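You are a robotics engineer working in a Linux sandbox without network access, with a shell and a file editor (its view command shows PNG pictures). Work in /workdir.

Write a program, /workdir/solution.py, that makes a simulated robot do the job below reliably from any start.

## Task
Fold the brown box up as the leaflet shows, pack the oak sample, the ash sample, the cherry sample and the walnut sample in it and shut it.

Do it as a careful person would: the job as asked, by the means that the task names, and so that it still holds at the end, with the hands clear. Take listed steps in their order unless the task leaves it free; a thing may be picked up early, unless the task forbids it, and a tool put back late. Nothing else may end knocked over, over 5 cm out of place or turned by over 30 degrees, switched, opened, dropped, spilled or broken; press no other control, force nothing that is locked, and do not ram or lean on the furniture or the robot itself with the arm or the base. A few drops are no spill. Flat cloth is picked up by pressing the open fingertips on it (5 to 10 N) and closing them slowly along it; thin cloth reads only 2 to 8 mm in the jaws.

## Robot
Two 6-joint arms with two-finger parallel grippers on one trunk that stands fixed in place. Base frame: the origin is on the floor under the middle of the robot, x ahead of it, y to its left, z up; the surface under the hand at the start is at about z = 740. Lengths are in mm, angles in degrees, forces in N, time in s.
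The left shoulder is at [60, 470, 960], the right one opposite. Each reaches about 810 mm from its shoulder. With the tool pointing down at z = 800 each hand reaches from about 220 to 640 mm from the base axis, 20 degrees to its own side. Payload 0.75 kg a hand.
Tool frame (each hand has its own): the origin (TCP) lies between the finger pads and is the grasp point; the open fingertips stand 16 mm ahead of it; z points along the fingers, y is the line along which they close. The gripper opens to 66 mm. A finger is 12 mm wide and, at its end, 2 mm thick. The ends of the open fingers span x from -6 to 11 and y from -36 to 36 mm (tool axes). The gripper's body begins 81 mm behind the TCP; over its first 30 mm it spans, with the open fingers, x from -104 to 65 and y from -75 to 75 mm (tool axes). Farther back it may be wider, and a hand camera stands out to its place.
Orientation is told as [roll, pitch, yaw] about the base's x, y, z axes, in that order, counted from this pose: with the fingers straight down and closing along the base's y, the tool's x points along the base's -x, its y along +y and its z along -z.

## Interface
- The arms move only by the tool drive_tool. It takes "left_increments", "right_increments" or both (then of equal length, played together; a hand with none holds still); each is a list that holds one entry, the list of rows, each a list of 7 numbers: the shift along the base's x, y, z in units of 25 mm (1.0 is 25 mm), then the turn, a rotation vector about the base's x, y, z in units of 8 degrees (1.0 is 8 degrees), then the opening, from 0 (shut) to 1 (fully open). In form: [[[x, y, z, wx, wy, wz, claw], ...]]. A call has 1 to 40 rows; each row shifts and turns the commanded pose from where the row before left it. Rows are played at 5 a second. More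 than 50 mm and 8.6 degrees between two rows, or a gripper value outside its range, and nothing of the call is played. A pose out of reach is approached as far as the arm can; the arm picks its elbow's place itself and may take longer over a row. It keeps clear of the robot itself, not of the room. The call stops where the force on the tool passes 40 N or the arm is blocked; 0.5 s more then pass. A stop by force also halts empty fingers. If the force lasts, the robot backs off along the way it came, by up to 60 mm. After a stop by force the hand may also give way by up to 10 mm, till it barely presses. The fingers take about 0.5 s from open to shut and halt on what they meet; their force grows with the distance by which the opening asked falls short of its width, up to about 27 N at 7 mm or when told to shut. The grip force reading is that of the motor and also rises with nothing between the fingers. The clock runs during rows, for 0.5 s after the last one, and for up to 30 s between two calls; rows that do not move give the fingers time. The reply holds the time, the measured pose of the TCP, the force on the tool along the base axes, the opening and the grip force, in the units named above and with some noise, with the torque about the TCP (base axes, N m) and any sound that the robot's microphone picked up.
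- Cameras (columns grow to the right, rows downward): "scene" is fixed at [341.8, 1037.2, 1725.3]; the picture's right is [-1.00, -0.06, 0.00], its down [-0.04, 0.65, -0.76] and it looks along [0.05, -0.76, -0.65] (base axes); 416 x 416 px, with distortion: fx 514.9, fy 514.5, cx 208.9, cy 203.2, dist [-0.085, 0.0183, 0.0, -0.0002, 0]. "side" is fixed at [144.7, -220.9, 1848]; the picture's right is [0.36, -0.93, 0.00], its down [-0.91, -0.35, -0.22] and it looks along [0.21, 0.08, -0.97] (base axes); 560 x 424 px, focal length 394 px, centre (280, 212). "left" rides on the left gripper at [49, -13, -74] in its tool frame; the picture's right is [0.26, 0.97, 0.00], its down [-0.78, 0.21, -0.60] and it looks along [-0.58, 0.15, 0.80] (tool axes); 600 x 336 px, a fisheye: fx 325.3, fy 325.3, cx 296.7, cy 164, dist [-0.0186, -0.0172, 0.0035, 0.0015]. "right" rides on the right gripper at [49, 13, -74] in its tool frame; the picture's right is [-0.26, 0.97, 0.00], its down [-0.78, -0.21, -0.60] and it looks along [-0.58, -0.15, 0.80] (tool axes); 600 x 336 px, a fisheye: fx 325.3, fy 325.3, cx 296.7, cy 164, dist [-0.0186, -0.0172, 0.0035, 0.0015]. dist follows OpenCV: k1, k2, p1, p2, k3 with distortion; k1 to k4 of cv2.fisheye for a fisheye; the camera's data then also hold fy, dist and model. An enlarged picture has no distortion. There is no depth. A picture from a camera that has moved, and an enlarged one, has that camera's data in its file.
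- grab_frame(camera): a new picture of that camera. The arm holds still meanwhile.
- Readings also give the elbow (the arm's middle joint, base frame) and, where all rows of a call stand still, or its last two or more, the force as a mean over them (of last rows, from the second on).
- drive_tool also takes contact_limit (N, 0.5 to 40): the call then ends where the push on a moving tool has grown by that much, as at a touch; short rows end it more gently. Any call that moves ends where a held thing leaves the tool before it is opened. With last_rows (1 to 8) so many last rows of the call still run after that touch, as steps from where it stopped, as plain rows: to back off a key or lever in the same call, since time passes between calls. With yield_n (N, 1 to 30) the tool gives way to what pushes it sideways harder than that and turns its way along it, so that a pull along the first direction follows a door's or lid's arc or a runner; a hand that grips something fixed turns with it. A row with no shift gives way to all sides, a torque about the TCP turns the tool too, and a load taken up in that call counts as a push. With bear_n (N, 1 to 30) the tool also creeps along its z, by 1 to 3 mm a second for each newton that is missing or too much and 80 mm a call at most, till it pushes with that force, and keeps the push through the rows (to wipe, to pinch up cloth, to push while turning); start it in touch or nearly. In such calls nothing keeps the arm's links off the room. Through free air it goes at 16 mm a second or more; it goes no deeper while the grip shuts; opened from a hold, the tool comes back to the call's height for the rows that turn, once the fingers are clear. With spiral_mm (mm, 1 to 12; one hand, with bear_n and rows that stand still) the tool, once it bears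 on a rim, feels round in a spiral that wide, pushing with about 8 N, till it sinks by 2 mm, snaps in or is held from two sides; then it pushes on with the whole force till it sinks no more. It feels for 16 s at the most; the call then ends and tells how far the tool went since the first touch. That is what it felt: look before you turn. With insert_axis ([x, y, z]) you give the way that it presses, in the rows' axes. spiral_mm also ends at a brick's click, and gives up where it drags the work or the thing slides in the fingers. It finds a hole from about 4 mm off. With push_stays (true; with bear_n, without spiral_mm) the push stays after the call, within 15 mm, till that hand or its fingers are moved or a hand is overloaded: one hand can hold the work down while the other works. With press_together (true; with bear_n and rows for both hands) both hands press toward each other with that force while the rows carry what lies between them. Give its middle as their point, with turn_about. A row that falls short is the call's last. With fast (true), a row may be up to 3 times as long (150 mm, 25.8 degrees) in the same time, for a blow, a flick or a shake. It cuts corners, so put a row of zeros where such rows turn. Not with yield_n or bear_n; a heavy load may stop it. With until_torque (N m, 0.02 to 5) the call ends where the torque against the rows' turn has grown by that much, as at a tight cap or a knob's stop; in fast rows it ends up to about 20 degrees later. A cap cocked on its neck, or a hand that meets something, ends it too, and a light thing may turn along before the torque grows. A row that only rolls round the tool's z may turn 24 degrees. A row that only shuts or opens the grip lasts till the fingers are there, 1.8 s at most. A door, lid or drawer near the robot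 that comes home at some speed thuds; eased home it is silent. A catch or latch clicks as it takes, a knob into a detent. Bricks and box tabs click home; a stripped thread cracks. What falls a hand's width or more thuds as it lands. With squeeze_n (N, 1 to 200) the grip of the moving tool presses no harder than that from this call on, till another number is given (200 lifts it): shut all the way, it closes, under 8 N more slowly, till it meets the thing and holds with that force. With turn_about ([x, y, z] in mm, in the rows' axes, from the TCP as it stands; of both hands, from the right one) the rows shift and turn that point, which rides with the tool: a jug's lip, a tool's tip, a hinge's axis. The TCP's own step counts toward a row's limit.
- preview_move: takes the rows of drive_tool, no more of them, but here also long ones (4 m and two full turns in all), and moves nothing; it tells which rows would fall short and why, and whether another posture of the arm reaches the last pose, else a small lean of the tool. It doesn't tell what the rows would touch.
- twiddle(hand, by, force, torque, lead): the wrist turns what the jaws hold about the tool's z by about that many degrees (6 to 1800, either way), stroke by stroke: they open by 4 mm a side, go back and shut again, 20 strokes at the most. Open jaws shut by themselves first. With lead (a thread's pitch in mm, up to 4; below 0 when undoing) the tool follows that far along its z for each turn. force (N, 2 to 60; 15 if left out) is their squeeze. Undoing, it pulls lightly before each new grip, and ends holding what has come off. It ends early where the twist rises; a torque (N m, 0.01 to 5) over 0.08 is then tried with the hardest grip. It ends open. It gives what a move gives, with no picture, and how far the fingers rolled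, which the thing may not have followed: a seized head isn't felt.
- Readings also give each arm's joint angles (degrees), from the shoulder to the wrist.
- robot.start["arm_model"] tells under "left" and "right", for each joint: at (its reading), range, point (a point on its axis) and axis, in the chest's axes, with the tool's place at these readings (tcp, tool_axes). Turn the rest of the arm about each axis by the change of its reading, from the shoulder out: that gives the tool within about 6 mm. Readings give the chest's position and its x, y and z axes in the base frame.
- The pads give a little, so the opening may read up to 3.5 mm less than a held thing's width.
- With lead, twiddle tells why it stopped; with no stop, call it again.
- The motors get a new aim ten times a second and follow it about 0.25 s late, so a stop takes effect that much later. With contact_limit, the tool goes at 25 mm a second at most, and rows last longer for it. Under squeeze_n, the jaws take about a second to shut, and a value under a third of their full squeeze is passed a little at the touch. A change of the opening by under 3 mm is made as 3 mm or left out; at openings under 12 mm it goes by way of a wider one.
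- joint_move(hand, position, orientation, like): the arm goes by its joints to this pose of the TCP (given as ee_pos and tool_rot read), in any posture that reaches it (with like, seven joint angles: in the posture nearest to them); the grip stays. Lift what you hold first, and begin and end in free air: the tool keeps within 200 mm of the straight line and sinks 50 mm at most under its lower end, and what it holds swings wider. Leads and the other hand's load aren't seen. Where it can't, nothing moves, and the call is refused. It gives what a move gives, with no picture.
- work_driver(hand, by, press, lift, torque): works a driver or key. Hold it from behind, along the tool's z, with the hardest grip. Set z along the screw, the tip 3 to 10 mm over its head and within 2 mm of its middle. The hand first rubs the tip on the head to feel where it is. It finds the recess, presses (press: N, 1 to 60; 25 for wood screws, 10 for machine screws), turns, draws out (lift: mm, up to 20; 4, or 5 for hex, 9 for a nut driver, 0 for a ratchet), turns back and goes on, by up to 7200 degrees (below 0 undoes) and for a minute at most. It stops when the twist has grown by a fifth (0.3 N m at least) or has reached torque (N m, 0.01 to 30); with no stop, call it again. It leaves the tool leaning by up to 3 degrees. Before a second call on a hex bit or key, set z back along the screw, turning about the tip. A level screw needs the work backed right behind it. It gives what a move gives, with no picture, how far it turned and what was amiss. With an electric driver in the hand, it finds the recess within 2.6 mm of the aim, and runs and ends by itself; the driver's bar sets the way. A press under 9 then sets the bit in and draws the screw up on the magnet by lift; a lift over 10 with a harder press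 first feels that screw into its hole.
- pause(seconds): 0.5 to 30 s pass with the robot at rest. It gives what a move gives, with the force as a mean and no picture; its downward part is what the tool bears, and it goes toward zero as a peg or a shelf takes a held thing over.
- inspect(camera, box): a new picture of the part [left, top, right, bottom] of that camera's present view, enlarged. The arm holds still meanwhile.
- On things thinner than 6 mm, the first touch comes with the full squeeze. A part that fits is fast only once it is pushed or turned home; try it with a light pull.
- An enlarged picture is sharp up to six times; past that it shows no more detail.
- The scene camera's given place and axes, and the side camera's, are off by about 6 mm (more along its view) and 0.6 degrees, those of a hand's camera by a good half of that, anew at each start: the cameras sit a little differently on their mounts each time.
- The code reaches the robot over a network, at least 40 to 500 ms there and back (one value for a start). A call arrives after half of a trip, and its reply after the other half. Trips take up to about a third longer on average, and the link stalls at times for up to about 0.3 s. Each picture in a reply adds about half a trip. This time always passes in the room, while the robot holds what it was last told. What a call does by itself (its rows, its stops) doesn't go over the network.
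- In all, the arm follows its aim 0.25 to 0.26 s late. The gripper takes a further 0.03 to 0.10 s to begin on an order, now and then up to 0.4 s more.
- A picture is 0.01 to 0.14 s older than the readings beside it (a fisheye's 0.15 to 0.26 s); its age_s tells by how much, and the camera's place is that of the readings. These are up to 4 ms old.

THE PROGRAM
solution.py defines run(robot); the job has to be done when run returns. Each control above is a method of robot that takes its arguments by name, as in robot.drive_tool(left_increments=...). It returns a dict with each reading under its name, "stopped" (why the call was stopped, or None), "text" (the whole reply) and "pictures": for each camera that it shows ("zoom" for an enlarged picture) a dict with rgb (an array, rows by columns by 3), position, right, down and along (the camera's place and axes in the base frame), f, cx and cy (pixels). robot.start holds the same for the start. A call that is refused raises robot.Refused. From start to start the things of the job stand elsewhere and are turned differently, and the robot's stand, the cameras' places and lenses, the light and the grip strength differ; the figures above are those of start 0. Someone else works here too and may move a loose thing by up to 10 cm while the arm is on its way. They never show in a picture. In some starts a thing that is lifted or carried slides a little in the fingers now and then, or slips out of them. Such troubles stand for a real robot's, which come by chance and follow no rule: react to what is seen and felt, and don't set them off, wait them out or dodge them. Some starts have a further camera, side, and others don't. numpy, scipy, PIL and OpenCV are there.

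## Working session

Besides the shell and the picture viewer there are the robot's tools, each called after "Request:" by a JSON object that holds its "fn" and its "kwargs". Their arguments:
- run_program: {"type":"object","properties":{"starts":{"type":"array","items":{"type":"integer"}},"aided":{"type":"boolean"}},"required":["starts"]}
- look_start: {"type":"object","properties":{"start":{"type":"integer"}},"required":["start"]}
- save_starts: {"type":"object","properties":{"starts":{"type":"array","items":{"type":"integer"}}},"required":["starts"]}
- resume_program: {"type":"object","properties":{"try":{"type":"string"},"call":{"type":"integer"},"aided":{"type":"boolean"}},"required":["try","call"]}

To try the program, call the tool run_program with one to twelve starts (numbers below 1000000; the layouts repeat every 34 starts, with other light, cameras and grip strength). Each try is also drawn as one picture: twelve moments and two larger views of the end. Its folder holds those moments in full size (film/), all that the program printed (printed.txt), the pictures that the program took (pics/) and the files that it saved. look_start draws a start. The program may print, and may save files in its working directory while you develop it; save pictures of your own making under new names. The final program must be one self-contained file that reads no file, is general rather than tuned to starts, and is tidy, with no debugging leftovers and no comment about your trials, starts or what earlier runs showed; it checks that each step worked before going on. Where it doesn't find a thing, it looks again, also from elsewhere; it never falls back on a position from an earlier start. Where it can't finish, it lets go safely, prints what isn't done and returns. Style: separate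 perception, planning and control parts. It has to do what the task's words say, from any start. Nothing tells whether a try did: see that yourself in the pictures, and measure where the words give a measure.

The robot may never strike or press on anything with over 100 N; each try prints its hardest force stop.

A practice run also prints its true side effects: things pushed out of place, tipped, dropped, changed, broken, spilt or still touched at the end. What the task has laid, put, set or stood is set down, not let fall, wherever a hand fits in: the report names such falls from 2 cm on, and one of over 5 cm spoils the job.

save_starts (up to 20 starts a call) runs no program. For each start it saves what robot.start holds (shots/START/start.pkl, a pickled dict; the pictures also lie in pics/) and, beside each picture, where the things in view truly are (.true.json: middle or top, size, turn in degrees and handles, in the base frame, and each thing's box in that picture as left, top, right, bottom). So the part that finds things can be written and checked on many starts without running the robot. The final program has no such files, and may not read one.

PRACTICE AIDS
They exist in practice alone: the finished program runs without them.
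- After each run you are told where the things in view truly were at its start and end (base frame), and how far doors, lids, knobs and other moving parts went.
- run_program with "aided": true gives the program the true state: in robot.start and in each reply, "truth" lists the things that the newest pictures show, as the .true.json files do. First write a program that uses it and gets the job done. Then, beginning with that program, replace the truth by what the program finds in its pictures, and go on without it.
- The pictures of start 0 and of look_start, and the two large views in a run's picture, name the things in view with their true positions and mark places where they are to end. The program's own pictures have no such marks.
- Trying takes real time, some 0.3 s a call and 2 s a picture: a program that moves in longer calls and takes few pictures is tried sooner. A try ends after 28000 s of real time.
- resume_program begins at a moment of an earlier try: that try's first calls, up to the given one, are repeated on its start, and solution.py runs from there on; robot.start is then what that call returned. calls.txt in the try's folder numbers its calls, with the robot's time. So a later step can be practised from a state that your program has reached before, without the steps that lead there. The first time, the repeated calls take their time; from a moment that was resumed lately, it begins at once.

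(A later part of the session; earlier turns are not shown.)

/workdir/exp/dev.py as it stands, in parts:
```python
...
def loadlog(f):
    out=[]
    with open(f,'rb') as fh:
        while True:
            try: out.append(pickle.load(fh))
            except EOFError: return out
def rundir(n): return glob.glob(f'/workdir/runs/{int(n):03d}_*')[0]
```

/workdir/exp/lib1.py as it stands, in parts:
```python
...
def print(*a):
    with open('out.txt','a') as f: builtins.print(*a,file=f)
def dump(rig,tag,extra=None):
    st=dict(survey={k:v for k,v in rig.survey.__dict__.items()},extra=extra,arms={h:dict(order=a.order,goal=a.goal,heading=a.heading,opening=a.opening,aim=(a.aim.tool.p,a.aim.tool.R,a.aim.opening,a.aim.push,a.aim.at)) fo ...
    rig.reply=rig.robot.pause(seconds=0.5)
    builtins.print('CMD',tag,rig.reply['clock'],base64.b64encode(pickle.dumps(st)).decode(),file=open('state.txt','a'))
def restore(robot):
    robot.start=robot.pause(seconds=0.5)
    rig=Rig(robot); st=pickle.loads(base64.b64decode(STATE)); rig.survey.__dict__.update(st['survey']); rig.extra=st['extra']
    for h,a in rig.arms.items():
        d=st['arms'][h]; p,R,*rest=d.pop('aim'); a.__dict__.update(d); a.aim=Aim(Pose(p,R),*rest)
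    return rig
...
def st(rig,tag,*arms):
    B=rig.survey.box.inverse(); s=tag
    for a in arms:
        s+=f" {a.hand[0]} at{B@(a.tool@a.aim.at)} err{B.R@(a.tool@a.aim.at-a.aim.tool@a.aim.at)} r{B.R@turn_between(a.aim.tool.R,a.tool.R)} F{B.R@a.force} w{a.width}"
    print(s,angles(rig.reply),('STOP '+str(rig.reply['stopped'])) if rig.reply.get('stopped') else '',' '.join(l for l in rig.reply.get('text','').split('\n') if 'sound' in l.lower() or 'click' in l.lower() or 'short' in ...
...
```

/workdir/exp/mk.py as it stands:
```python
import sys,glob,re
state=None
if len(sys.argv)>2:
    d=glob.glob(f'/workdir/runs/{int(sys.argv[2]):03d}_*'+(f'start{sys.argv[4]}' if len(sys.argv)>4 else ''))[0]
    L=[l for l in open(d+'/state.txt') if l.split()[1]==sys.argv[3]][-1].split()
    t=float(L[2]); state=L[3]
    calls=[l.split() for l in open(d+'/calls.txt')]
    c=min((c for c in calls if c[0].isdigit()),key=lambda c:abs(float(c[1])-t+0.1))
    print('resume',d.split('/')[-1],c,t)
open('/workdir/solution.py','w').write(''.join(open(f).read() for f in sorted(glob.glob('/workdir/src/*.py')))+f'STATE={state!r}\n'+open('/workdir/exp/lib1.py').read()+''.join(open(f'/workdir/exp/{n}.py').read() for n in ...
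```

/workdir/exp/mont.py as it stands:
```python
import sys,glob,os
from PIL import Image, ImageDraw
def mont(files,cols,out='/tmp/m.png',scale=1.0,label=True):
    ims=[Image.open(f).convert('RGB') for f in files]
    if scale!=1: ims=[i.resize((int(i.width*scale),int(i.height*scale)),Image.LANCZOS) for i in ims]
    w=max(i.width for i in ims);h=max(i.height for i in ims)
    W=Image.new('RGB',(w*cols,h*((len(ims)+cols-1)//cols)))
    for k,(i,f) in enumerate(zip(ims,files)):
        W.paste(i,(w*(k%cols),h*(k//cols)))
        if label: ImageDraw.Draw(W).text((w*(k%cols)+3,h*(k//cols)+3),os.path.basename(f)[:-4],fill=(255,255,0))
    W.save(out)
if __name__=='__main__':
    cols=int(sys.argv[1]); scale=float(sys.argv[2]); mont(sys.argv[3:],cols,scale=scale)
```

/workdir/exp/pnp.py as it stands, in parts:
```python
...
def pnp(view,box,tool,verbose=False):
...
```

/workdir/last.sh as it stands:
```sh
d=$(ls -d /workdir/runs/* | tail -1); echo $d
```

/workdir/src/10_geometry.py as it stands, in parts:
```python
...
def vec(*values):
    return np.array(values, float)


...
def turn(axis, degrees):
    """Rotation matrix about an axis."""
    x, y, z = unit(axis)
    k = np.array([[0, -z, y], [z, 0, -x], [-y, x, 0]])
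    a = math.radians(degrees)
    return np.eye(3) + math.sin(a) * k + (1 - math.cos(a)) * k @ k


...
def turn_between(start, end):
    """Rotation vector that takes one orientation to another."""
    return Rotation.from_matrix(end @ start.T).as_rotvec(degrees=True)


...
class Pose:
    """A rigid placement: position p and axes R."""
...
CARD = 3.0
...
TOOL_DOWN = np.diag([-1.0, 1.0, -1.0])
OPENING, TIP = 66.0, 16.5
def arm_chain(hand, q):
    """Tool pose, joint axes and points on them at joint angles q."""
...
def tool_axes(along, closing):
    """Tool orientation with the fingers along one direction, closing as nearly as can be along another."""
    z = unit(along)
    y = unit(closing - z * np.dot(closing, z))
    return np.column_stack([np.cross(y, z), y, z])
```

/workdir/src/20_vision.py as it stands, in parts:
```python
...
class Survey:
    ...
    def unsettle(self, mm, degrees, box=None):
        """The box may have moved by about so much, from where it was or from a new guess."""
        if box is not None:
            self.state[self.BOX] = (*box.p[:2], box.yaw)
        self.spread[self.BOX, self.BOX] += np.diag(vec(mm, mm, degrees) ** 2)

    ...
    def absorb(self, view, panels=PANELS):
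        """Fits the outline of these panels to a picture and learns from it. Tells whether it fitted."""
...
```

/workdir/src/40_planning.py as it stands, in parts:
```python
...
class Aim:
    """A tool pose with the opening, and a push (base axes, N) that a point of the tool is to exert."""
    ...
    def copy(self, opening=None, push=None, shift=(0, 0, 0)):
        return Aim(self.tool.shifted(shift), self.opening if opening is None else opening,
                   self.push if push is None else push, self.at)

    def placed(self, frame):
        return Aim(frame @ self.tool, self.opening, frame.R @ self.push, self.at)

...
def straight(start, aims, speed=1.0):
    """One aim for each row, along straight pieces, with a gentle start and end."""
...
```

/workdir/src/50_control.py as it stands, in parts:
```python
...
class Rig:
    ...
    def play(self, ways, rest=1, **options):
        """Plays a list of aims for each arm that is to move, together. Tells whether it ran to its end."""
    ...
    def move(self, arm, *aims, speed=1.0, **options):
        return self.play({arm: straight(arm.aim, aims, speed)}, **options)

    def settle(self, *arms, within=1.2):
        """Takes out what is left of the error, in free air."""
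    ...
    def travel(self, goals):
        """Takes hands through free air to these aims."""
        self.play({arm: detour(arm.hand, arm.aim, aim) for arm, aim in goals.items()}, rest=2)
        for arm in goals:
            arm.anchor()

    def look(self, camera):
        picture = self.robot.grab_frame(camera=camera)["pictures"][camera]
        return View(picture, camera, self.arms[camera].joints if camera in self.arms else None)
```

```bash
cd /workdir; cat $(./last.sh)/out.txt
```

```text
cal l at[-41.4 290.6 175. ] err[ 0.1 -0.2 -1.7] r[-0.3 -0.2 -0.3] F[ 2.  -4.1 -0.4] w66.0 r at[ -65.9 -160.   173.5] err[-0.6 -0.3 -3.3] r[-0.   0.2  0.4] F[2.2 1.1 1.6] w66.0  box[342, -49, 741] 9/0  
left True [124.  280.    0.1   1.9]
right True [228.  344.    0.2   2.1]
cal l at[-59.1 216.2 142.7] err[-0.8  0.1 -1.3] r[0.2 0.5 0.4] F[-0.6 -0.6  0.8] w66.0 r at[-50.2 -85.8 144.8] err[ 2.7 -0.8  0.8] r[-0.5 -0.1 -0.5] F[-0.2  0.2  0.6] w66.0  box[342, -49, 741] 9/0  
left True [ 84.  180.    0.1   1.3]
right True [125.  178.    0.1   1.8]
cal l at[ 32.2 269.7 145.5] err[0.6 0.5 1.5] r[-0.1  0.1 -0.2] F[ 1.3 -3.2 -0.9] w66.0 r at[   9.4 -165.6  146.4] err[-2.2  1.7  2.3] r[-0.2  0.1  0.1] F[4.  5.  0.2] w66.0  box[342, -49, 741] 9/0  
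left True [ 64.  209.    0.1   0.9]
right True [106.  215.    0.1   0.9]
cal l at[ 37.2 296.3 152.8] err[-0.5 -0.  -0.2] r[0.2 0.3 0.1] F[-4.8  2.7  0.8] w66.0 r at[   9.  -196.5  152.6] err[ 1.2 -1.7 -0.5] r[-0.2  0.2 -0.3] F[-5.4 -2.1  1. ] w66.0  box[342, -49, 741] 9/0  
left True [ 87.  264.    0.1   1.3]
right True [234.  370.    0.1   0.9]
[ 1.1  0.4 -0.3 -2.6  1.1 -0.6 -4.3 -1.5  1.4 -0.1 -0.2  0.1] [-0.6  0.5 -0.7  1.1  3.3 -1.1  1.1  2.4 -1.5  0.  -0.1 -0.1] [336.7 -48.7   8.4]
[ 47.3  60.6  48.    4.2  68.3 -52.6]
hover r at[77.1  2.1 18.7] err[-2.4  2.1  0.7] r[-0.1 -0.   1. ] F[-5.3 -4.6  1.8] w66.0  box[342, -49, 741] 9/0  
settled r at[80.3  1.3 18.1] err[0.8 1.3 0.1] r[ 0.  -0.3 -0.3] F[ 0.8  0.6 -2.1] w66.0  box[342, -49, 741] 9/0  
True [100.  169.    0.1   1.5] [336.3 -50.1   8.5]
low r at[79.6 -0.   7.5] err[ 0.1 -0.   0.5] r[-0.1 -0.1  0.3] F[-1.  -0.5  1.1] w66.0  box[342, -49, 741] 9/0  
press5 r at[78.2 -1.5  1. ] err[-1.3 -1.5 -2. ] r[-0.4  0.2  0.4] F[ 0.7 -0.1  8.2] w65.8  box[342, -49, 741] 9/0  
press10 r at[78.2 -1.7  1. ] err[-1.3 -1.7 -2. ] r[-0.6  0.3  0.5] F[-6.5 -5.2 11.9] w65.7  box[342, -49, 741] 9/0  
press15 r at[78.5 -1.7  0.8] err[-1.  -1.7 -2.2] r[-0.5  0.3  0.6] F[-0.3 -0.9 17.4] w65.4  box[342, -49, 741] 9/0  
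squeeze r at[77.7 -1.8  0.8] err[-1.8 -1.8 -2.2] r[-0.2  0.4  0.6] F[-1.1 -1.  17. ] w56.5  box[346, -49, 741] 9/0  
roll3 r at[76.8 -1.7  0.5] err[-2.7 -1.7 -2.5] r[-0.5  0.3  0.3] F[3.8 2.6 8.4] w45.3 rs=1 box[346, -48, 741] 9/0  
roll10 r at[76.1 -2.2  0.4] err[-3.4 -2.2 -2.6] r[-0.5  0.6  0.2] F[3.  3.7 9.4] w44.9 rs=1 box[346, -49, 741] 9/0  
roll20 r at[75.8 -2.8 -0.5] err[-3.7 -2.8 -3.5] r[-0.6  0.9  0. ] F[5.3 5.5 7.7] w44.9 rs=1 box[345, -49, 741] 9/0  
roll30 r at[75.8 -3.  -0.9] err[-3.7 -3.  -3.9] r[-0.7  0.8 -0.1] F[4.2 4.3 6.7] w44.7 rs=1 box[345, -50, 741] 9/0  
roll40 r at[75.9 -2.9 -1.6] err[-3.6 -2.9 -4.6] r[-0.4  0.6 -0.1] F[3.8 3.1 7.7] w44.4 rs=1 box[345, -50, 741] 9/0  
open r at[77.1 -3.4  2.1] err[-2.4 -3.4 -0.9] r[-0.3  0.4 -0.1] F[-4.1 -3.9 10.1] w65.2 rs=1 box[342, -51, 741] 9/0  
back r at[75.3 -5.6  0.4] err[-4.2 -5.6 -2.6] r[-0.9  1.4  0.6] F[-8.3 -7.4 20.2] w66.0 rs=1 box[340, -53, 741] 8/0  
```

```bash
cd /workdir; d=$(./last.sh); ls $d/pics | grep png | tr '\n' ' '; tail -32 $d/calls.txt; python3 exp/mont.py 2 1.0 $(ls $d/pics/*right.png | tail -2) $(ls $d/pics/*zoom*.png | tail -2)
```

```text
000_left.png 000_right.png 000_scene.png 000_side.png 002_left.png 003_right.png 006_left.png 007_right.png 010_left.png 011_right.png 013_left.png 014_right.png 017_side.png 018_zoom.png 025_right.png 035_right.png 042_scene.png 043_zoom.png 9 13.8 s grab_frame
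10 17.6 s drive_tool
11 17.8 s grab_frame
12 18.1 s grab_frame
13 22.1 s drive_tool
14 22.3 s grab_frame
15 22.5 s inspect
16 23.7 s pause
17 28.0 s drive_tool
18 29.0 s drive_tool
19 30.1 s drive_tool
20 31.1 s drive_tool
21 31.2 s grab_frame
22 32.5 s drive_tool
23 33.5 s drive_tool
24 34.6 s drive_tool
25 35.7 s drive_tool
26 36.8 s drive_tool
27 37.9 s pause
28 44.5 s drive_tool
29 44.7 s grab_frame
30 46.5 s drive_tool
31 48.1 s drive_tool
32 50.0 s drive_tool
33 52.0 s drive_tool
34 53.8 s drive_tool
35 54.0 s grab_frame
36 54.2 s inspect
37 55.5 s pause
38 57.0 s drive_tool
39 60.3 s drive_tool
40 61.5 s pause
```

View /tmp/m.png

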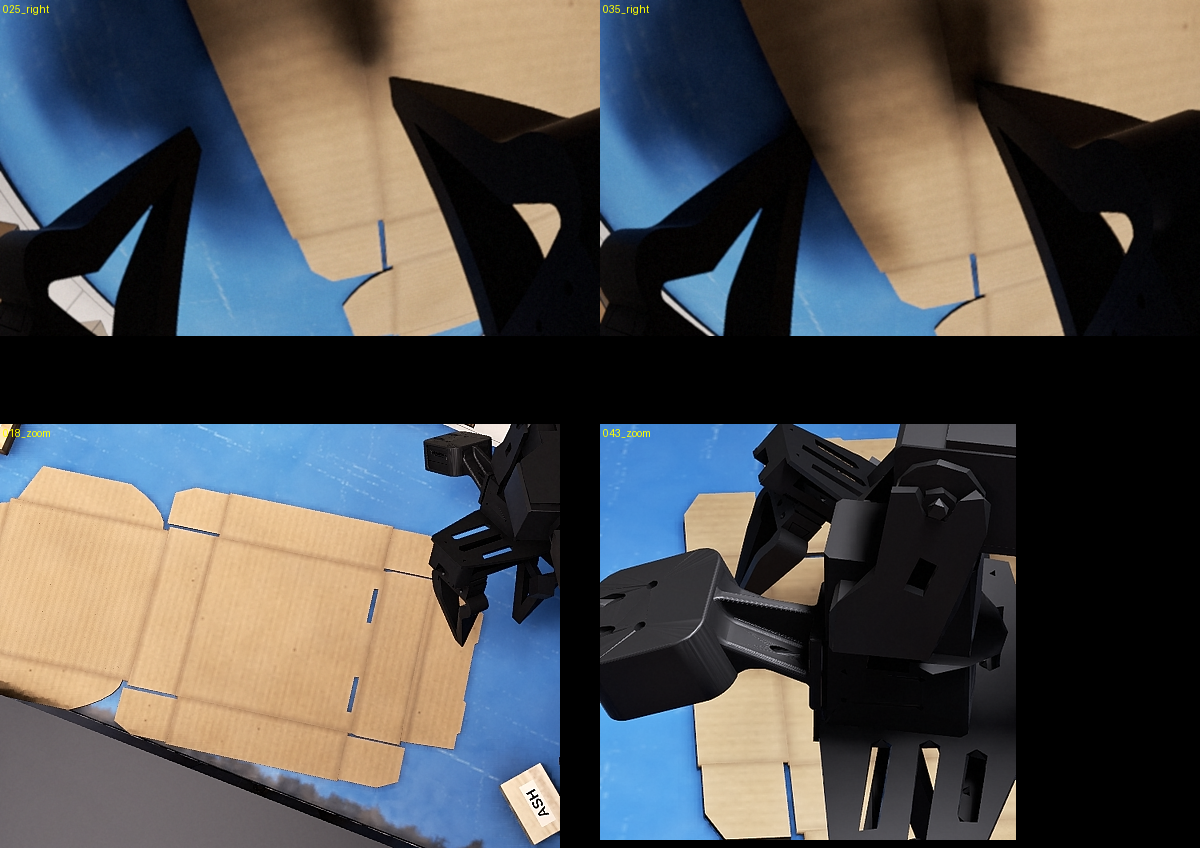

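```bash
cd /workdir; cat > exp/e8.py <<'E'
def pinch_aim(C,u,flip,lean,roll,w,inner=-7,lift=0,push=0):
    ax=np.cross(u,Z); R=turn(ax,roll)@turn(u,lean)@tool_axes(-Z,flip*u)
    at=vec(-5.5*np.sign(R[2,0])*min(1,abs(lean)/8),-flip*w/2,TIP)
    return Aim(Pose(C+inner*u+Z*(CARD+lift)-R@at,R),w,-Z*push,at)
def run(robot):
    rig=restore(robot); S=rig.survey; L,R=rig.arms['left'],rig.arms['right']
    C,u=vec(86.5,0,0),X
    for lean,r0,push,Q in ((5,-3.2,22,14),(0,-3.2,28,20),(-5,-3.2,22,14)):
        print('trial',lean,r0,push,Q)
        A=lambda *a,**k: pinch_aim(C,u,-1,lean,*a,**k).placed(S.box)
        rig.travel({R:A(r0,66,lift=25)}); S.unsettle(5,2)
        print(S.absorb(rig.look('right')),np.array(S.quality),S.state[36:])
        rig.move(R,A(r0,66,lift=3)); rig.settle(R); st(rig,'low',R)
        rig.move(R,A(r0,66,push=push)); st(rig,f'press',R)
        rig.play({R:[R.aim.copy(opening=45)]},squeeze_n=Q,rest=0); st(rig,'squeeze',R)
        w=R.width
        for roll in (-2,-1,0,1,3,6,10,20,30):
            rig.play({R:straight(R.aim,[A(roll,w,push=push).copy(opening=45)])},rest=0); st(rig,f'roll{roll}',R)
            if R.width<47: break
        rig.look('right')
        rig.move(R,A(roll,66,push=5),rest=0); st(rig,'open',R)
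        rig.move(R,A(roll,66,lift=15)); st(rig,'back',R)
        if roll==30: break
    dump(rig,'back')
E
python3 exp/mk.py e8 13 cal
```

```text
resume 013_start0 ['16', '23.7', 's', 'pause'] 23.7
```

Request:
{"fn": "resume_program", "kwargs": {"try": "013_start0", "call": 16, "aided": true}}

```text
start 0: the program ran to its end; ended at 82 s after 41 calls; force stops 0; side effects: none; picture: runs/014_start0/film.png
truly, at the start (base frame, mm): brown box middle [342.0, -49.0, 741.0], turned 9.0 degrees; oak sample middle [439.0, 334.0, 750.0], turned 92.0 degrees; brown box inside top [342.0, -47.0, 743.0], turned 9.0 degrees; ash sample middle [270.0, -350.0, 750.0], turned 50.0 degrees; cherry sample middle [660.0, 392.0, 750.0], turned 11.0 degrees; walnut sample middle [548.0, -415.0, 750.0], turned -151.0 degrees; brown box right lid wing middle [407.0, 195.0, 741.0], turned to 0.0 degrees (shut 90.0, open 0.0); brown box right back ear middle [435.0, 83.0, 741.0], turned to 0.0 degrees (shut 90.0, open 0.0); brown box lid middle [308.0, 177.0, 741.0], turned to 0.0 degrees (shut 90.0, open 0.0); brown box back wall middle [325.0, 66.0, 741.0], turned to -0.0 degrees (shut 90.0, open 0.0); brown box inner wall middle [369.0, -220.0, 741.0], turned to 0.0 degrees (shut 90.0, open 0.0); brown box wall top middle [365.0, -192.0, 741.0], turned to -0.0 degrees (shut 90.0, open 0.0); brown box front wall middle [360.0, -164.0, 741.0], turned to -0.0 degrees (shut 90.0, open 0.0); brown box right front ear middle [471.0, -148.0, 741.0], turned to -0.0 degrees (shut 90.0, open 0.0); brown box lid flap middle [291.0, 282.0, 741.0], turned to 0.0 degrees (shut 90.0, open 0.0); brown box right side middle [453.0, -32.0, 741.0], turned to 0.0 degrees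 (shut 90.0, open 0.0)
truly, at the end (base frame, mm): brown box middle [326.0, -57.0, 741.0], turned 7.0 degrees; oak sample middle [439.0, 334.0, 750.0], turned 92.0 degrees; brown box inside top [325.0, -56.0, 743.0], turned 7.0 degrees; ash sample middle [270.0, -350.0, 750.0], turned 50.0 degrees; cherry sample middle [660.0, 392.0, 750.0], turned 11.0 degrees; walnut sample middle [548.0, -415.0, 750.0], turned -151.0 degrees; brown box right side middle [436.0, -44.0, 744.0], turned to 5.2 degrees (shut 90.0, open 0.0); brown box right back ear middle [423.0, 71.0, 744.0], turned to 0.2 degrees (shut 90.0, open 0.0); brown box right front ear middle [450.0, -161.0, 744.0], turned to 0.3 degrees (shut 90.0, open 0.0); brown box back wall middle [312.0, 59.0, 741.0], turned to -0.0 degrees (shut 90.0, open 0.0); brown box front wall middle [339.0, -173.0, 742.0], turned to 0.5 degrees (shut 90.0, open 0.0); brown box wall top middle [343.0, -202.0, 742.0], turned to -0.1 degrees (shut 90.0, open 0.0); brown box inner wall middle [346.0, -229.0, 742.0], turned to -0.0 degrees (shut 90.0, open 0.0); brown box left side middle [215.0, -70.0, 742.0], turned to 0.1 degrees (shut 90.0, open 0.0); brown box right lid wing middle [399.0, 184.0, 742.0], turned to 0.1 degrees (shut 90.0, open 0.0); brown box lid middle [299.0, 169.0, 741.0], turned to 0.0 degrees (shut 90.0, open 0.0)
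truly, parts that move: brown box right lid wing turns from 90 (shut) to 0 (open) degrees: 0 at the start, 0 to 0.1 on the way, 0.1 at the end; brown box right back ear turns from 90 (shut) to 0 (open) degrees: 0 at the start, 0 to 0.3 on the way, 0.2 at the end; brown box lid turns from 90 (shut) to 0 (open) degrees: 0 at the start, 0 to 0 on the way, 0 at the end; brown box back wall turns from 90 (shut) to 0 (open) degrees: -0 at the start, -0 to 0.1 on the way, -0 at the end; brown box inner wall turns from 90 (shut) to 0 (open) degrees: 0 at the start, 0 to 0 on the way, -0 at the end; brown box wall top turns from 90 (shut) to 0 (open) degrees: -0 at the start, -0.1 to -0 on the way, -0.1 at the end; brown box front wall turns from 90 (shut) to 0 (open) degrees: -0 at the start, -0 to 0.6 on the way, 0.5 at the end; brown box right front ear turns from 90 (shut) to 0 (open) degrees: -0 at the start, -0 to 0.3 on the way, 0.3 at the end
```

```bash
cd /workdir; cat $(./last.sh)/out.txt
```

```text
trial 5 -3.2 22 14
True [132.  200.    0.1   0.6] [334.5 -48.2   8.2]
low r at[78.9 -0.6  4.9] err[-0.6 -0.6 -1.1] r[-0.1 -0.  -0.1] F[-0.5 -0.  -2.8] w66.0  box[342, -49, 741] 9/0  
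press r at[80.3 -1.1  0.9] err[ 0.8 -1.1 -2.1] r[-0.5 -0.4  0.8] F[-6.4 -5.2 20.2] w65.2  box[342, -49, 741] 9/0  
squeeze r at[81.3 -1.1  0.8] err[ 1.8 -1.1 -2.2] r[-0.2 -0.4  0.9] F[-2.5 -3.  20.3] w54.4  box[347, -49, 741] 9/0  
roll-2 r at[82.4 -4.2  0.6] err[ 2.9 -4.2 -2.4] r[-0.2 -0.4  0.2] F[10.   6.  11.5] w51.4 rs=1 box[342, -51, 741] 8/0  
roll-1 r at[82.  -4.5  0.8] err[ 2.5 -4.5 -2.2] r[-0.3  0.  -0. ] F[ 9.8  5.5 11.6] w51.3 rs=2 box[341, -51, 741] 8/0  
roll0 r at[81.6 -5.   0.7] err[ 2.1 -5.  -2.3] r[-0.1 -0.3 -0.1] F[ 9.7  5.5 12.1] w51.3 rs=3 box[341, -51, 741] 8/0  
roll1 r at[81.5 -5.1  0.8] err[ 2.  -5.1 -2.2] r[-0.4  0.3 -0.1] F[ 8.4  6.  13.2] w51.3 rs=4 box[341, -52, 741] 8/0  
roll3 r at[80.6 -5.8  0.8] err[ 1.1 -5.8 -2.2] r[-0.6  0.1 -0.1] F[ 5.1  3.  12.6] w49.9 rs=6 box[339, -52, 741] 8/0  
roll6 r at[79.5 -6.2  0.7] err[-0.  -6.2 -2.3] r[-0.3  0.8  0.1] F[ 7.9  6.4 10.9] w49.9 rs=8 box[338, -53, 741] 8/0  
roll10 r at[78.8 -6.6  0.6] err[-0.7 -6.6 -2.4] r[-0.8  0.7 -0.1] F[ 8.1  5.7 13. ] w49.8 rs=12 box[338, -54, 741] 8/0  
roll20 r at[76.9 -6.7 -0.4] err[-2.6 -6.7 -3.4] r[-1.1  1.2 -0. ] F[ 7.4  6.6 12. ] w44.2  box[338, -54, 741] 8/0  
open r at[78.1 -4.6  1.7] err[-1.4 -4.6 -1.3] r[-0.7  0.7 -0.2] F[-5.3 -5.3  6. ] w65.5  box[335, -52, 741] 8/0  
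back r at[80.  -2.1 18.7] err[ 0.5 -2.1  0.7] r[-0.1  0.2  0.2] F[-0.5 -0.7 -3.2] w65.5  box[335, -52, 741] 8/0  
trial 0 -3.2 28 20
True [ 86.  145.    0.1   1.6] [327.3 -51.    7.6]
low r at[81.   2.3 12.2] err[1.5 2.3 6.2] r[ 0.3 -0.2  0.2] F[-4.1 -3.   1. ] w65.5  box[335, -52, 741] 8/0  
press r at[79.9  0.4  0.4] err[ 0.4  0.4 -2.6] r[-0.4 -0.3  0.3] F[-5.9 -3.5 25.1] w64.3  box[335, -52, 741] 8/0  
squeeze r at[81.3  0.6  0.1] err[ 1.8  0.6 -2.9] r[-0.1 -0.3  0.1] F[ 2.8  2.9 25.3] w52.8  box[339, -51, 741] 8/0  
roll-2 r at[84.3 -2.3  0.3] err[ 4.8 -2.3 -2.7] r[ 0.1 -0.5 -0.5] F[ 9.6  7.8 15.4] w49.0 rs=2 box[334, -53, 741] 7/0  
roll-1 r at[83.8 -2.3  0.2] err[ 4.3 -2.3 -2.8] r[ 0.2 -0.2 -0.6] F[ 9.8  6.8 15.1] w49.0 rs=3 box[334, -54, 741] 7/0  
roll0 r at[83.6 -2.4  0.3] err[ 4.1 -2.4 -2.7] r[ 0.3 -0.1 -0.6] F[ 9.5  6.8 14.8] w48.9 rs=4 box[334, -54, 741] 7/0  
roll1 r at[82.9 -2.9  0.2] err[ 3.4 -2.9 -2.8] r[-0.1  0.1 -0.8] F[ 9.   6.9 14.7] w48.9 rs=5 box[333, -54, 741] 7/0  
roll3 r at[82.2 -3.5  0.3] err[ 2.7 -3.5 -2.7] r[-0.1  0.3 -0.7] F[ 9.7  7.  15.2] w48.9 rs=7 box[333, -55, 741] 7/0  
roll6 r at[80.6 -4.5  0.4] err[ 1.1 -4.5 -2.6] r[-0.1  0.9 -0.6] F[ 9.2  6.5 16.2] w48.8 rs=9 box[331, -56, 741] 7/0  
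roll10 r at[79.9 -5.2  0.2] err[ 0.4 -5.2 -2.8] r[-0.4  1.  -0.8] F[ 8.4  5.8 17.2] w48.8 rs=13 box[330, -56, 741] 7/0  
roll20 r at[78.4 -6.3  0.3] err[-1.1 -6.3 -2.7] r[-0.8  1.  -0.9] F[ 8.2  6.2 15.6] w47.5 rs=22 box[329, -57, 741] 7/0  
roll30 r at[77.5 -6.1 -1.5] err[-2.  -6.1 -4.5] r[-0.6  1.1 -0.8] F[ 5.2  4.3 16.3] w43.0 rs=5 box[329, -57, 741] 7/0  
open r at[79.8 -4.6  1.7] err[ 0.3 -4.6 -1.3] r[-0.4  0.6 -0.6] F[-3.  -4.6  2.4] w66.0 rs=5 box[326, -57, 741] 7/0  
back r at[81.4 -1.9 17.6] err[ 1.9 -1.9 -0.4] r[ 0.   0.3 -0.5] F[ 1.7  1.3 -2.9] w66.0 rs=5 box[326, -57, 741] 7/0  
```

```bash
cd /workdir; cat > /tmp/a.py <<'E'
exec(open('/workdir/exp/pnp.py').read())
np.set_printoptions(precision=2, suppress=True, linewidth=200)
L=loadlog(rundir(14)+'/log.pkl')
print(L[5][1]['text'][:1500])
for a,r in L:
    a=a['right']; q=a['joints']; T,ax,pts=arm_chain('right',q)
    tau=np.cross(ax,(T.p-pts)/1000)@r['right_contact_force']+ax@r['right_moment']
    e=a['order']-q
    rs=[t['now'] for t in r['truth'] if t['name']=='brown box right side']
    print(r['clock'],rs,r['right_gripper_width'],r['right_gripper_force'],'M',np.array(r['right_moment']),'tau',tau,'e',e,a['push'][2].round())
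E
timeout 100 python3 /tmp/a.py
```

```text
clock: 35.5
left_ee_pos: [338.6, 441.5, 1065.3]
left_tool_rot: [-2.6, -1.2, -3.1]
left_contact_force: [2.8, 0.0, 0.5]
left_moment: [-0.01, -0.03, -0.08]
left_gripper_width: 66.0
left_gripper_force: 0.1
left_joint angles: [3.9, -15.7, 0.0, 105.7, 2.6, 88.8, 0.7]
left_elbow: [35.9, 472.0, 1265.1]
right_ee_pos: [451.6, -21.9, 757.2]
right_tool_rot: [-0.2, -5.5, 98.5]
right_contact_force: [-5.6, -6.1, 20.2]
right_moment: [-0.06, -0.58, -0.22]
right_gripper_width: 65.2
right_gripper_force: 0.1
right_joint angles: [47.5, 63.3, 0.0, 43.3, 4.4, 69.8, -52.5]
right_elbow: [259.0, -253.2, 1042.0]
right joints allow a turn about the tool's z of: [220.0, -120.0]
chest position: [-0.2, 0.1, 960.0]
chest axes: [[1.0, 0.0, 0.0004], [0.0, 1.0, 0.0], [-0.0004, 0.0, 1.0]]
28.9 [0.0] 66.0 0.1 M [-0.04  0.08 -0.01] tau [ 0.18 -0.89 -0.86  0.13 -0.43  0.02] e [-0.13 -1.12  0.31  0.26  0.18 -0.03] 0.0
30.5 [0.0] 66.0 0.0 M [-0.03 -0.01  0.04] tau [ 0.37 -1.87 -1.36  0.13 -0.46 -0.04] e [ 0.08 -1.12 -0.31 -0.04  0.37  0.12] 0.0
31.6 [0.0] 66.0 0.0 M [ 0.08 -0.05 -0.01] tau [-0.05  1.29  2.52 -0.08  2.03  0.  ] e [ 0.32 -1.73  0.8  -0.11 -1.07 -0.  ] 0.0
32.6 [0.0] 66.0 0.1 M [-0.03  0.04 -0.04] tau [-0.69 -0.5  -2.41 -0.12 -2.29  0.04] e [ 0.2  -2.78 -0.12  0.09  0.19 -0.21] 0.0
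33.7 [0.0] 66.0 0.0 M [ 0.04 -0.07 -0.04] tau [ 0.14  1.67  0.88 -0.    0.04  0.03] e [ 0.14 -2.38 -1.07  0.14  0.36 -0.38] 0.0
35.5 [0.0] 65.2 0.1 M [-0.06 -0.58 -0.22] tau [ -0.1  -10.69  -4.05  -0.14   1.03   0.16] e [ 0.03  1.18  1.21  0.14 -0.46 -0.24] -22.0
41.2 [0.0] 54.4 13.0 M [-0.19  0.23 -0.06] tau [ -0.41 -11.01  -4.71   0.21   0.8    0.09] e [ 0.17  1.12  1.3  -0.13 -0.32  0.09] -22.0
42.5 [1.4] 51.4 13.1 M [-0.13  0.3   0.04] tau [-1.08 -8.81 -6.6  -0.   -2.19 -0.01] e [ 0.6   0.32  0.97 -0.15  0.58  0.36] -22.0
43.4 [2.0] 51.3 12.9 M [-0.13  0.39  0.05] tau [-1.26 -8.69 -6.44 -0.03 -2.05 -0.01] e [ 0.69 -0.02  1.67 -0.31 -0.12  0.27] -22.0
44.2 [3.3] 51.3 12.7 M [-0.19  0.42  0.07] tau [-1.2  -8.89 -6.59 -0.07 -2.02 -0.03] e [ 0.67  0.49  0.65 -0.21  0.85  0.21] -22.0
45.1 [3.7] 51.3 12.3 M [-0.14  0.47 -0.14] tau [-0.72 -9.4  -6.74  0.26 -1.93  0.18] e [ 0.75 -0.08  1.81 -0.38 -0.22  0.34] -22.0
46.5 [5.8] 49.9 11.5 M [-0.06  0.34  0.05] tau [-0.56 -8.27 -5.4   0.03 -1.24 -0.02] e [0.63 0.29 1.14 0.01 0.4  0.12] -22.0
47.3 [8.2] 49.9 10.9 M [-0.18  0.42 -0.07] tau [-0.25 -7.97 -6.24  0.12 -1.98  0.1 ] e [ 0.84  0.19  1.35 -0.65  0.28  0.82] -22.0
48.2 [12.3] 49.8 11.2 M [-0.22  0.49  0.03] tau [-0.57 -9.01 -6.83 -0.2  -2.   -0.01] e [ 0.66  0.22  1.41 -0.02  0.41  0.3 ] -22.0
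49.6 [0.1] 44.2 0.1 M [-0.12  0.2  -0.06] tau [-0.07 -8.6  -7.06 -0.51 -2.3   0.05] e [ 0.59  0.16  1.67 -0.33  0.58  0.96] -22.0
51.3 [0.4] 65.5 0.1 M [-0.11  0.13  0.  ] tau [-0.26 -1.93  0.83 -0.    1.19 -0.02] e [-0.   -0.44 -0.36 -0.15 -0.4   0.1 ] -5.0
52.5 [0.4] 65.5 0.0 M [ 0.02 -0.03 -0.05] tau [-0.17  1.99  1.31  0.11  0.35  0.05] e [-0.02 -2.23 -0.7  -0.2  -0.13  0.38] 0.0
56.0 [0.4] 65.5 0.1 M [0.02 0.   0.01] tau [ 0.04 -1.02 -1.13  0.03 -0.75 -0.01] e [ 0.01 -0.96 -0.57  0.06  0.55  0.09] 0.0
57.8 [0.4] 65.5 0.1 M [-0.04 -0.05 -0.02] tau [ 0.43 -0.07 -1.65  0.1  -1.78  0.02] e [-0.3  -2.56  0.23 -0.   -0.11  0.02] 0.0
58.9 [0.4] 65.5 0.0 M [ 0.07 -0.01 -0.07] tau [-0.33  1.08  0.27 -0.03 -0.32  0.07] e [ 0.12 -2.49  0.11  0.27 -0.3  -0.26] 0.0
59.9 [0.4] 65.5 0.1 M [ 0.   -0.08 -0.06] tau [-0.49 -0.14 -1.36 -0.18 -1.44  0.06] e [ 0.06 -2.21 -0.17  0.03  0.53 -0.04] 0.0
61.0 [0.4] 65.5 0.1 M [-0.02  0.05  0.02] tau [ 0.32  0.43  1.14  0.11  1.06 -0.02] e [-0.11 -1.64  0.52 -0.06 -0.73  0.27] 0.0
62.8 [0.4] 64.3 0.0 M [-0.05 -0.58 -0.19] tau [  0.55 -13.69  -5.74  -0.12   0.96   0.18] e [-0.26  1.67  1.93  0.05 -1.   -0.06] -28.0
68.5 [0.3] 52.8 18.2 M [-0.36  0.6  -0.03] tau [  0.14 -15.02  -7.83   0.34  -0.2    0.04] e [-0.1   1.52  2.2  -0.18 -0.92 -0.03] -28.0
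70.0 [2.4] 49.0 10.8 M [-0.08  0.38 -0.08] tau [ -0.38 -11.17  -7.83   0.16  -2.27   0.09] e [ 0.69  0.53  2.26 -0.25 -0.02  0.03] -28.0
70.9 [3.2] 49.0 10.4 M [-0.1   0.51  0.  ] tau [ -0.82 -10.77  -7.53   0.02  -2.08   0.01] e [ 0.74  0.44  2.41 -0.45 -0.09  0.11] -28.0
71.7 [4.1] 48.9 10.6 M [-0.17  0.55 -0.02] tau [ -0.71 -10.46  -7.37   0.01  -2.     0.03] e [ 0.78  0.5   2.32 -0.5   0.06  0.13] -28.0
72.6 [4.8] 48.9 10.7 M [-0.08  0.56 -0.04] tau [ -0.52 -10.38  -7.34   0.09  -2.02   0.05] e [ 0.72  0.36  2.59 -0.3  -0.3  -0.13] -28.0
73.4 [6.7] 48.9 10.8 M [-0.06  0.55 -0.15] tau [ -0.87 -10.78  -7.8   -0.02  -2.22   0.16] e [ 0.76  0.49  2.37 -0.34 -0.04  0.05] -28.0
74.3 [9.1] 48.8 10.3 M [-0.07  0.52 -0.2 ] tau [ -0.94 -11.19  -8.03  -0.16  -2.2    0.21] e [ 0.89  0.55  2.35 -0.71 -0.1   0.48] -28.0
75.1 [12.9] 48.8 9.2 M [-0.11  0.59 -0.08] tau [ -0.83 -11.41  -8.06  -0.39  -2.05   0.09] e [ 0.82  0.59  2.35 -0.37  0.07  0.17] -28.0
76.5 [22.0] 47.5 7.1 M [ 0.01  0.48 -0.17] tau [ -0.73 -10.52  -8.    -0.73  -2.2    0.2 ] e [0.67 0.8  2.25 0.02 0.42 0.21] -28.0
78.0 [4.9] 43.0 0.1 M [ 0.13  0.16 -0.01] tau [ -0.24 -10.43  -7.39  -1.18  -1.55   0.09] e [ 0.62  0.83  2.02 -0.16  0.56  0.69] -28.0
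79.9 [5.2] 66.0 0.1 M [-0.05 -0.02 -0.09] tau [-0.85 -0.31  1.23  0.06  1.02  0.05] e [ 0.13 -0.95 -0.27 -0.39 -0.28  0.17] -5.0
81.1 [5.2] 66.0 0.0 M [ 0.01  0.07 -0.1 ] tau [-0.22  1.33  0.24  0.15 -0.16  0.1 ] e [ 0.11 -2.47 -0.16 -0.41 -0.21  0.05] 0.0
```

```bash
cd /workdir; cat > exp/e8.py <<'E'
def pinch_aim(C,u,flip,lean,roll,w,inner=-7,lift=0,push=0):
    ax=np.cross(u,Z); R=turn(ax,roll)@turn(u,lean)@tool_axes(-Z,flip*u)
    at=vec(-5.5*np.sign(R[2,0])*min(1,abs(lean)/8),-flip*w/2,TIP)
    return Aim(Pose(C+inner*u+Z*(CARD+lift)-R@at,R),w,-Z*push,at)
def run(robot):
    rig=restore(robot); S=rig.survey; L,R=rig.arms['left'],rig.arms['right']
    for s,lean,r0,push,Q in ((1,5,-3.2,22,20),(-1,0,-3.2,26,13)):
        C,u=vec(s*86.5,0,0),s*X
        print('trial',s,lean,r0,push,Q)
        A=lambda *a,**k: pinch_aim(C,u,-s,lean,*a,**k).placed(S.box)
        rig.travel({R:A(r0,66,lift=35)}); S.unsettle(5,2)
        print(S.absorb(rig.look('right')),np.array(S.quality),S.state[36:])
        rig.move(R,A(r0,66,lift=3)); rig.settle(R); st(rig,'low',R)
        rig.move(R,A(r0,66,push=push)); st(rig,f'press',R)
        rig.play({R:[R.aim.copy(opening=35)]},squeeze_n=Q,rest=0); st(rig,'squeeze',R)
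        w=R.width
        for roll in (-1,3,10,20,30,40):
            rig.play({R:straight(R.aim,[A(roll,w,push=push).copy(opening=35)])},rest=0); st(rig,f'roll{roll} {rig.reply["right_gripper_force"]}',R)
            if roll==10: rig.look('right')
            if R.width<42: break
        rig.look('right')
        rig.move(R,A(roll,66,push=5),rest=0); st(rig,'open',R)
        rig.move(R,A(roll,66,lift=15)); st(rig,'back',R)
    dump(rig,'back')
E
python3 exp/mk.py e8 13 cal
```

```text
resume 013_start0 ['16', '23.7', 's', 'pause'] 23.7
```

Request:
{"fn": "resume_program", "kwargs": {"try": "013_start0", "call": 16, "aided": true}}

```text
start 0: the program ran to its end; ended at 61 s after 26 calls; force stops 0; side effects: none; picture: runs/015_start0/film.png
truly, at the start (base frame, mm): brown box middle [342.0, -49.0, 741.0], turned 9.0 degrees; oak sample middle [439.0, 334.0, 750.0], turned 92.0 degrees; brown box inside top [342.0, -47.0, 743.0], turned 9.0 degrees; ash sample middle [270.0, -350.0, 750.0], turned 50.0 degrees; cherry sample middle [660.0, 392.0, 750.0], turned 11.0 degrees; walnut sample middle [548.0, -415.0, 750.0], turned -151.0 degrees; brown box right lid wing middle [407.0, 195.0, 741.0], turned to 0.0 degrees (shut 90.0, open 0.0); brown box right back ear middle [435.0, 83.0, 741.0], turned to 0.0 degrees (shut 90.0, open 0.0); brown box lid middle [308.0, 177.0, 741.0], turned to 0.0 degrees (shut 90.0, open 0.0); brown box back wall middle [325.0, 66.0, 741.0], turned to -0.0 degrees (shut 90.0, open 0.0); brown box inner wall middle [369.0, -220.0, 741.0], turned to 0.0 degrees (shut 90.0, open 0.0); brown box wall top middle [365.0, -192.0, 741.0], turned to -0.0 degrees (shut 90.0, open 0.0); brown box front wall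 middle [360.0, -164.0, 741.0], turned to -0.0 degrees (shut 90.0, open 0.0); brown box right front ear middle [471.0, -148.0, 741.0], turned to -0.0 degrees (shut 90.0, open 0.0); brown box lid flap middle [291.0, 282.0, 741.0], turned to 0.0 degrees (shut 90.0, open 0.0); brown box right side middle [453.0, -32.0, 741.0], turned to 0.0 degrees (shut 90.0, open 0.0)
truly, at the end (base frame, mm): brown box middle [349.0, -47.0, 742.0], turned 10.0 degrees; oak sample middle [439.0, 334.0, 750.0], turned 92.0 degrees; brown box inside top [349.0, -46.0, 743.0], turned 10.0 degrees; ash sample middle [270.0, -350.0, 750.0], turned 50.0 degrees; cherry sample middle [660.0, 392.0, 750.0], turned 11.0 degrees; walnut sample middle [548.0, -415.0, 750.0], turned -151.0 degrees; brown box left side middle [239.0, -66.0, 742.0], turned to -0.0 degrees (shut 90.0, open 0.0); brown box left back ear middle [219.0, 48.0, 742.0], turned to 0.2 degrees (shut 90.0, open 0.0); brown box back wall middle [329.0, 68.0, 742.0], turned to -0.0 degrees (shut 90.0, open 0.0); brown box left front ear middle [259.0, -182.0, 742.0], turned to 0.2 degrees (shut 90.0, open 0.0); brown box front wall middle [369.0, -162.0, 742.0], turned to 0.2 degrees (shut 90.0, open 0.0); brown box left lid wing middle [209.0, 164.0, 742.0], turned to 0.0 degrees (shut 90.0, open 0.0); brown box wall top middle [373.0, -190.0, 742.0], turned to -0.0 degrees (shut 90.0, open 0.0); brown box right side middle [459.0, -28.0, 742.0], turned to -0.2 degrees (shut 90.0, open 0.0); brown box lid middle [310.0, 178.0, 742.0], turned to 0.0 degrees (shut 90.0, open 0.0); brown box inner wall middle [378.0, -218.0, 742.0], turned to -0.0 degrees (shut 90.0, open 0.0)
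truly, parts that move: brown box right lid wing turns from 90 (shut) to 0 (open) degrees: 0 at the start, 0 to 0 on the way, 0 at the end; brown box right back ear turns from 90 (shut) to 0 (open) degrees: 0 at the start, 0 to 2 on the way, 1.3 at the end; brown box lid turns from 90 (shut) to 0 (open) degrees: 0 at the start, 0 to 0 on the way, 0 at the end; brown box back wall turns from 90 (shut) to 0 (open) degrees: -0 at the start, -0 to 0.1 on the way, -0 at the end; brown box inner wall turns from 90 (shut) to 0 (open) degrees: 0 at the start, 0 to 0 on the way, -0 at the end; brown box wall top turns from 90 (shut) to 0 (open) degrees: -0 at the start, -0 to -0 on the way, -0 at the end; brown box front wall turns from 90 (shut) to 0 (open) degrees: -0 at the start, -0 to 0.3 on the way, 0.2 at the end; brown box right front ear turns from 90 (shut) to 0 (open) degrees: -0 at the start, -0 to 2 on the way, 1.3 at the end
```

```bash
cd /workdir; cat $(./last.sh)/out.txt
```

```text
trial 1 5 -3.2 22 20
True [152.  221.    0.1   1.7] [333.1 -49.7   8.2]
low r at[81.   1.3 11.5] err[1.5 1.3 5.5] r[ 0.2 -0.4  0.3] F[-4.6 -3.9 -0.9] w66.0  box[342, -49, 741] 9/0  
press r at[80.8 -0.9  2.2] err[ 1.3 -0.9 -0.8] r[-0.3 -0.2  0.4] F[-7.  -5.7 20.5] w65.2  box[342, -49, 741] 9/0  
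squeeze r at[82.5 -0.6  1.9] err[ 3.  -0.6 -1.1] r[-0.  -0.5  0.4] F[ 4.1  3.  20.1] w53.2  box[347, -49, 741] 9/0  
roll-1 0.5 r at[82.3 -5.7  2.4] err[ 2.8 -5.7 -0.6] r[-0.5 -0.5 -0.1] F[ 7.4  5.1 13.2] w36.8 rbe=2 rfe=2 box[334, -54, 742] 9/0  
open r at[77.1  0.4  3.6] err[-2.4  0.4  0.6] r[-0.5  0.1  0.7] F[-8.1 -7.   5.4] w65.7 rbe=1 rfe=1 box[349, -47, 742] 10/0  
back r at[79.7  0.2 20.6] err[0.2 0.2 2.6] r[-0.2 -0.1  0.2] F[-1.3 -1.4 -2.9] w66.0 rbe=1 rfe=1 box[349, -47, 742] 10/0  
trial -1 0 -3.2 26 13
True [122.  251.    0.1   2.4] [342.1 -46.6   9.3]
low r at[-88.9   4.9  78.1] err[-9.4  4.9 72.1] r[ 1.3 -0.7 -0.9] F[-0.   0.4  1.5] w66.0  box[349, -47, 742] 10/0  right hand out of reach, approached as far as the arm can: row 1 (row 1: the arm would meet the robot's body; short by 49.0 mm and 2.0 degrees)
press r at[-89.1   4.8  77.8] err[-9.6  4.8 74.8] r[ 1.3 -0.6 -0.8] F[-0.3 -1.   2. ] w66.0  box[349, -47, 742] 10/0  right hand out of reach, approached as far as the arm can: row 1 (row 1: the arm would meet the robot's body; short by 5.0 mm and 1.0 degrees)
squeeze r at[-88.2   4.2  77.5] err[-8.7  4.2 74.5] r[ 1.2 -0.9 -0.9] F[-0.2 -1.3  1.8] w36.0  box[349, -47, 742] 10/0  
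roll-1 0.1 r at[-89.7   8.5  77.6] err[-10.2   8.5  74.6] r[ 1.9 -1.1 -0.7] F[-2.6 -4.1  0.3] w36.0 rbe=1 box[349, -47, 742] 10/0  
open r at[-79.2  24.7  96.6] err[ 0.3 24.7 93.6] r[ 4.8 -3.  -0.4] F[ 2.1  2.9 -2.5] w66.0  box[349, -47, 742] 10/0  
back r at[-77.3  29.  116. ] err[ 2.2 29.  98. ] r[ 5.5 -3.4 -0.6] F[-0.3  0.6 -1.2] w66.0  box[349, -47, 742] 10/0  
```

```bash
cd /workdir; cat > exp/e9.py <<'E'
import re
def pinch_aim(C,u,flip,lean,roll,w,inner=-9,lift=0,push=0,h=0):
    ax=np.cross(u,Z); R=turn(ax,roll)@turn(u,lean)@tool_axes(-Z,flip*u)
    at=vec(-5.5*np.sign(R[2,0])*min(1,abs(lean)/8),-flip*w/2,TIP)
    return Aim(Pose(C+inner*u+Z*(CARD+lift)-R@at,R),w,-Z*push-u*h,at)
def probe(robot,arm,T):
    cur=arm_chain(arm.hand,arm.order)[0]
    rows=[[*((T.p-cur.p)/25),*(turn_between(cur.R,T.R)/8),1.0]]+[[-0.2,0,0,0,0,0,1.0]]*39
    r=robot.preview_move(**{arm.hand+'_increments':[[[float(x) for x in row] for row in rows]]})
    m=re.search(r'row (\d+): the arm would meet',r['text'])
    return (T.p[0]-5*(int(m.group(1))-1)) if m else r['text'][:300]
def run(robot):
    rig=restore(robot); S=rig.survey; L,R=rig.arms['left'],rig.arms['right']
    for y in (-330,-200,-50,80):
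        for z in (757,800,850,900,950):
            print(y,z,[probe(robot,R,Pose((330,y,z),turn(Z,yaw)@TOOL_DOWN)) for yaw in (0,90)])
    for s,lean,r0,push,h,Q in ((1,5,-3.2,25,10,18),):
        C,u=vec(s*86.5,0,0),s*X
        print('trial',s,lean,r0,push,Q)
        A=lambda *a,**k: pinch_aim(C,u,-s,lean,*a,**k).placed(S.box)
        rig.travel({R:A(r0,66,lift=35)}); S.unsettle(5,2)
        print(S.absorb(rig.look('right')),np.array(S.quality),S.state[36:])
        rig.move(R,A(r0,66,lift=3)); rig.settle(R); st(rig,'low',R)
        rig.move(R,A(r0,66,push=push)); st(rig,f'press',R)
        rig.play({R:[R.aim.copy(opening=44)]},squeeze_n=Q,rest=0); st(rig,'squeeze',R)
        w=R.width+3
        for roll in (-3,-1,3,10,20,30,40):
            rig.play({R:straight(R.aim,[A(roll,w,push=push,h=h).copy(opening=44)])},rest=0); st(rig,f'roll{roll} {rig.reply["right_gripper_force"]}',R)
            if roll==10: rig.look('right')
            if R.width<45: break
        rig.look('right')
        rig.move(R,A(roll,66,push=5),rest=0); st(rig,'open',R)
        rig.move(R,A(roll,66,lift=15)); st(rig,'back',R)
    dump(rig,'back')
E
python3 exp/mk.py e9 13 cal
```

```text
resume 013_start0 ['16', '23.7', 's', 'pause'] 23.7
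```

Request:
{"fn": "resume_program", "kwargs": {"try": "013_start0", "call": 16, "aided": true}}

```text
start 0: the program ran to its end; ended at 55 s after 55 calls; force stops 1, the hardest at 40 N; side effects: none; picture: runs/016_start0/film.png
truly, at the start (base frame, mm): brown box middle [342.0, -49.0, 741.0], turned 9.0 degrees; oak sample middle [439.0, 334.0, 750.0], turned 92.0 degrees; brown box inside top [342.0, -47.0, 743.0], turned 9.0 degrees; ash sample middle [270.0, -350.0, 750.0], turned 50.0 degrees; cherry sample middle [660.0, 392.0, 750.0], turned 11.0 degrees; walnut sample middle [548.0, -415.0, 750.0], turned -151.0 degrees; brown box right lid wing middle [407.0, 195.0, 741.0], turned to 0.0 degrees (shut 90.0, open 0.0); brown box right back ear middle [435.0, 83.0, 741.0], turned to 0.0 degrees (shut 90.0, open 0.0); brown box lid middle [308.0, 177.0, 741.0], turned to 0.0 degrees (shut 90.0, open 0.0); brown box back wall middle [325.0, 66.0, 741.0], turned to -0.0 degrees (shut 90.0, open 0.0); brown box inner wall middle [369.0, -220.0, 741.0], turned to 0.0 degrees (shut 90.0, open 0.0); brown box wall top middle [365.0, -192.0, 741.0], turned to -0.0 degrees (shut 90.0, open 0.0); brown box front wall middle [360.0, -164.0, 741.0], turned to -0.0 degrees (shut 90.0, open 0.0); brown box right front ear middle [471.0, -148.0, 741.0], turned to -0.0 degrees (shut 90.0, open 0.0); brown box lid flap middle [291.0, 282.0, 741.0], turned to 0.0 degrees (shut 90.0, open 0.0); brown box right side middle [453.0, -32.0, 741.0], turned to 0.0 degrees (shut 90.0, open 0.0)
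truly, at the end (base frame, mm): brown box middle [308.0, -52.0, 742.0], turned 11.0 degrees; oak sample middle [439.0, 334.0, 750.0], turned 92.0 degrees; brown box inside top [307.0, -50.0, 743.0], turned 11.0 degrees; ash sample middle [270.0, -350.0, 750.0], turned 50.0 degrees; cherry sample middle [660.0, 392.0, 750.0], turned 11.0 degrees; walnut sample middle [548.0, -415.0, 750.0], turned -151.0 degrees; brown box right side middle [417.0, -31.0, 742.0], turned to 0.1 degrees (shut 90.0, open 0.0); brown box right front ear middle [440.0, -146.0, 742.0], turned to 0.5 degrees (shut 90.0, open 0.0); brown box right back ear middle [395.0, 83.0, 742.0], turned to 0.4 degrees (shut 90.0, open 0.0); brown box front wall middle [330.0, -167.0, 742.0], turned to -0.0 degrees (shut 90.0, open 0.0); brown box back wall middle [286.0, 63.0, 742.0], turned to 0.0 degrees (shut 90.0, open 0.0); brown box wall top middle [335.0, -195.0, 742.0], turned to -0.0 degrees (shut 90.0, open 0.0); brown box inner wall middle [341.0, -222.0, 742.0], turned to -0.0 degrees (shut 90.0, open 0.0); brown box right lid wing middle [363.0, 195.0, 742.0], turned to 0.1 degrees (shut 90.0, open 0.0); leaflet middle [723.0, -3.0, 873.0], turned -94.0 degrees; brown box left side middle [198.0, -73.0, 742.0], turned to 0.0 degrees (shut 90.0, open 0.0)
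truly, parts that move: brown box right lid wing turns from 90 (shut) to 0 (open) degrees: 0 at the start, 0 to 0.1 on the way, 0.1 at the end; brown box right back ear turns from 90 (shut) to 0 (open) degrees: 0 at the start, 0 to 0.4 on the way, 0.4 at the end; brown box lid turns from 90 (shut) to 0 (open) degrees: 0 at the start, 0 to 0 on the way, 0 at the end; brown box back wall turns from 90 (shut) to 0 (open) degrees: -0 at the start, -0 to 0.1 on the way, 0 at the end; brown box inner wall turns from 90 (shut) to 0 (open) degrees: 0 at the start, 0 to 0 on the way, -0 at the end; brown box wall top turns from 90 (shut) to 0 (open) degrees: -0 at the start, -0.1 to -0 on the way, -0 at the end; brown box front wall turns from 90 (shut) to 0 (open) degrees: -0 at the start, -0 to 0.1 on the way, -0 at the end; brown box right front ear turns from 90 (shut) to 0 (open) degrees: -0 at the start, -0 to 0.5 on the way, 0.5 at the end
```

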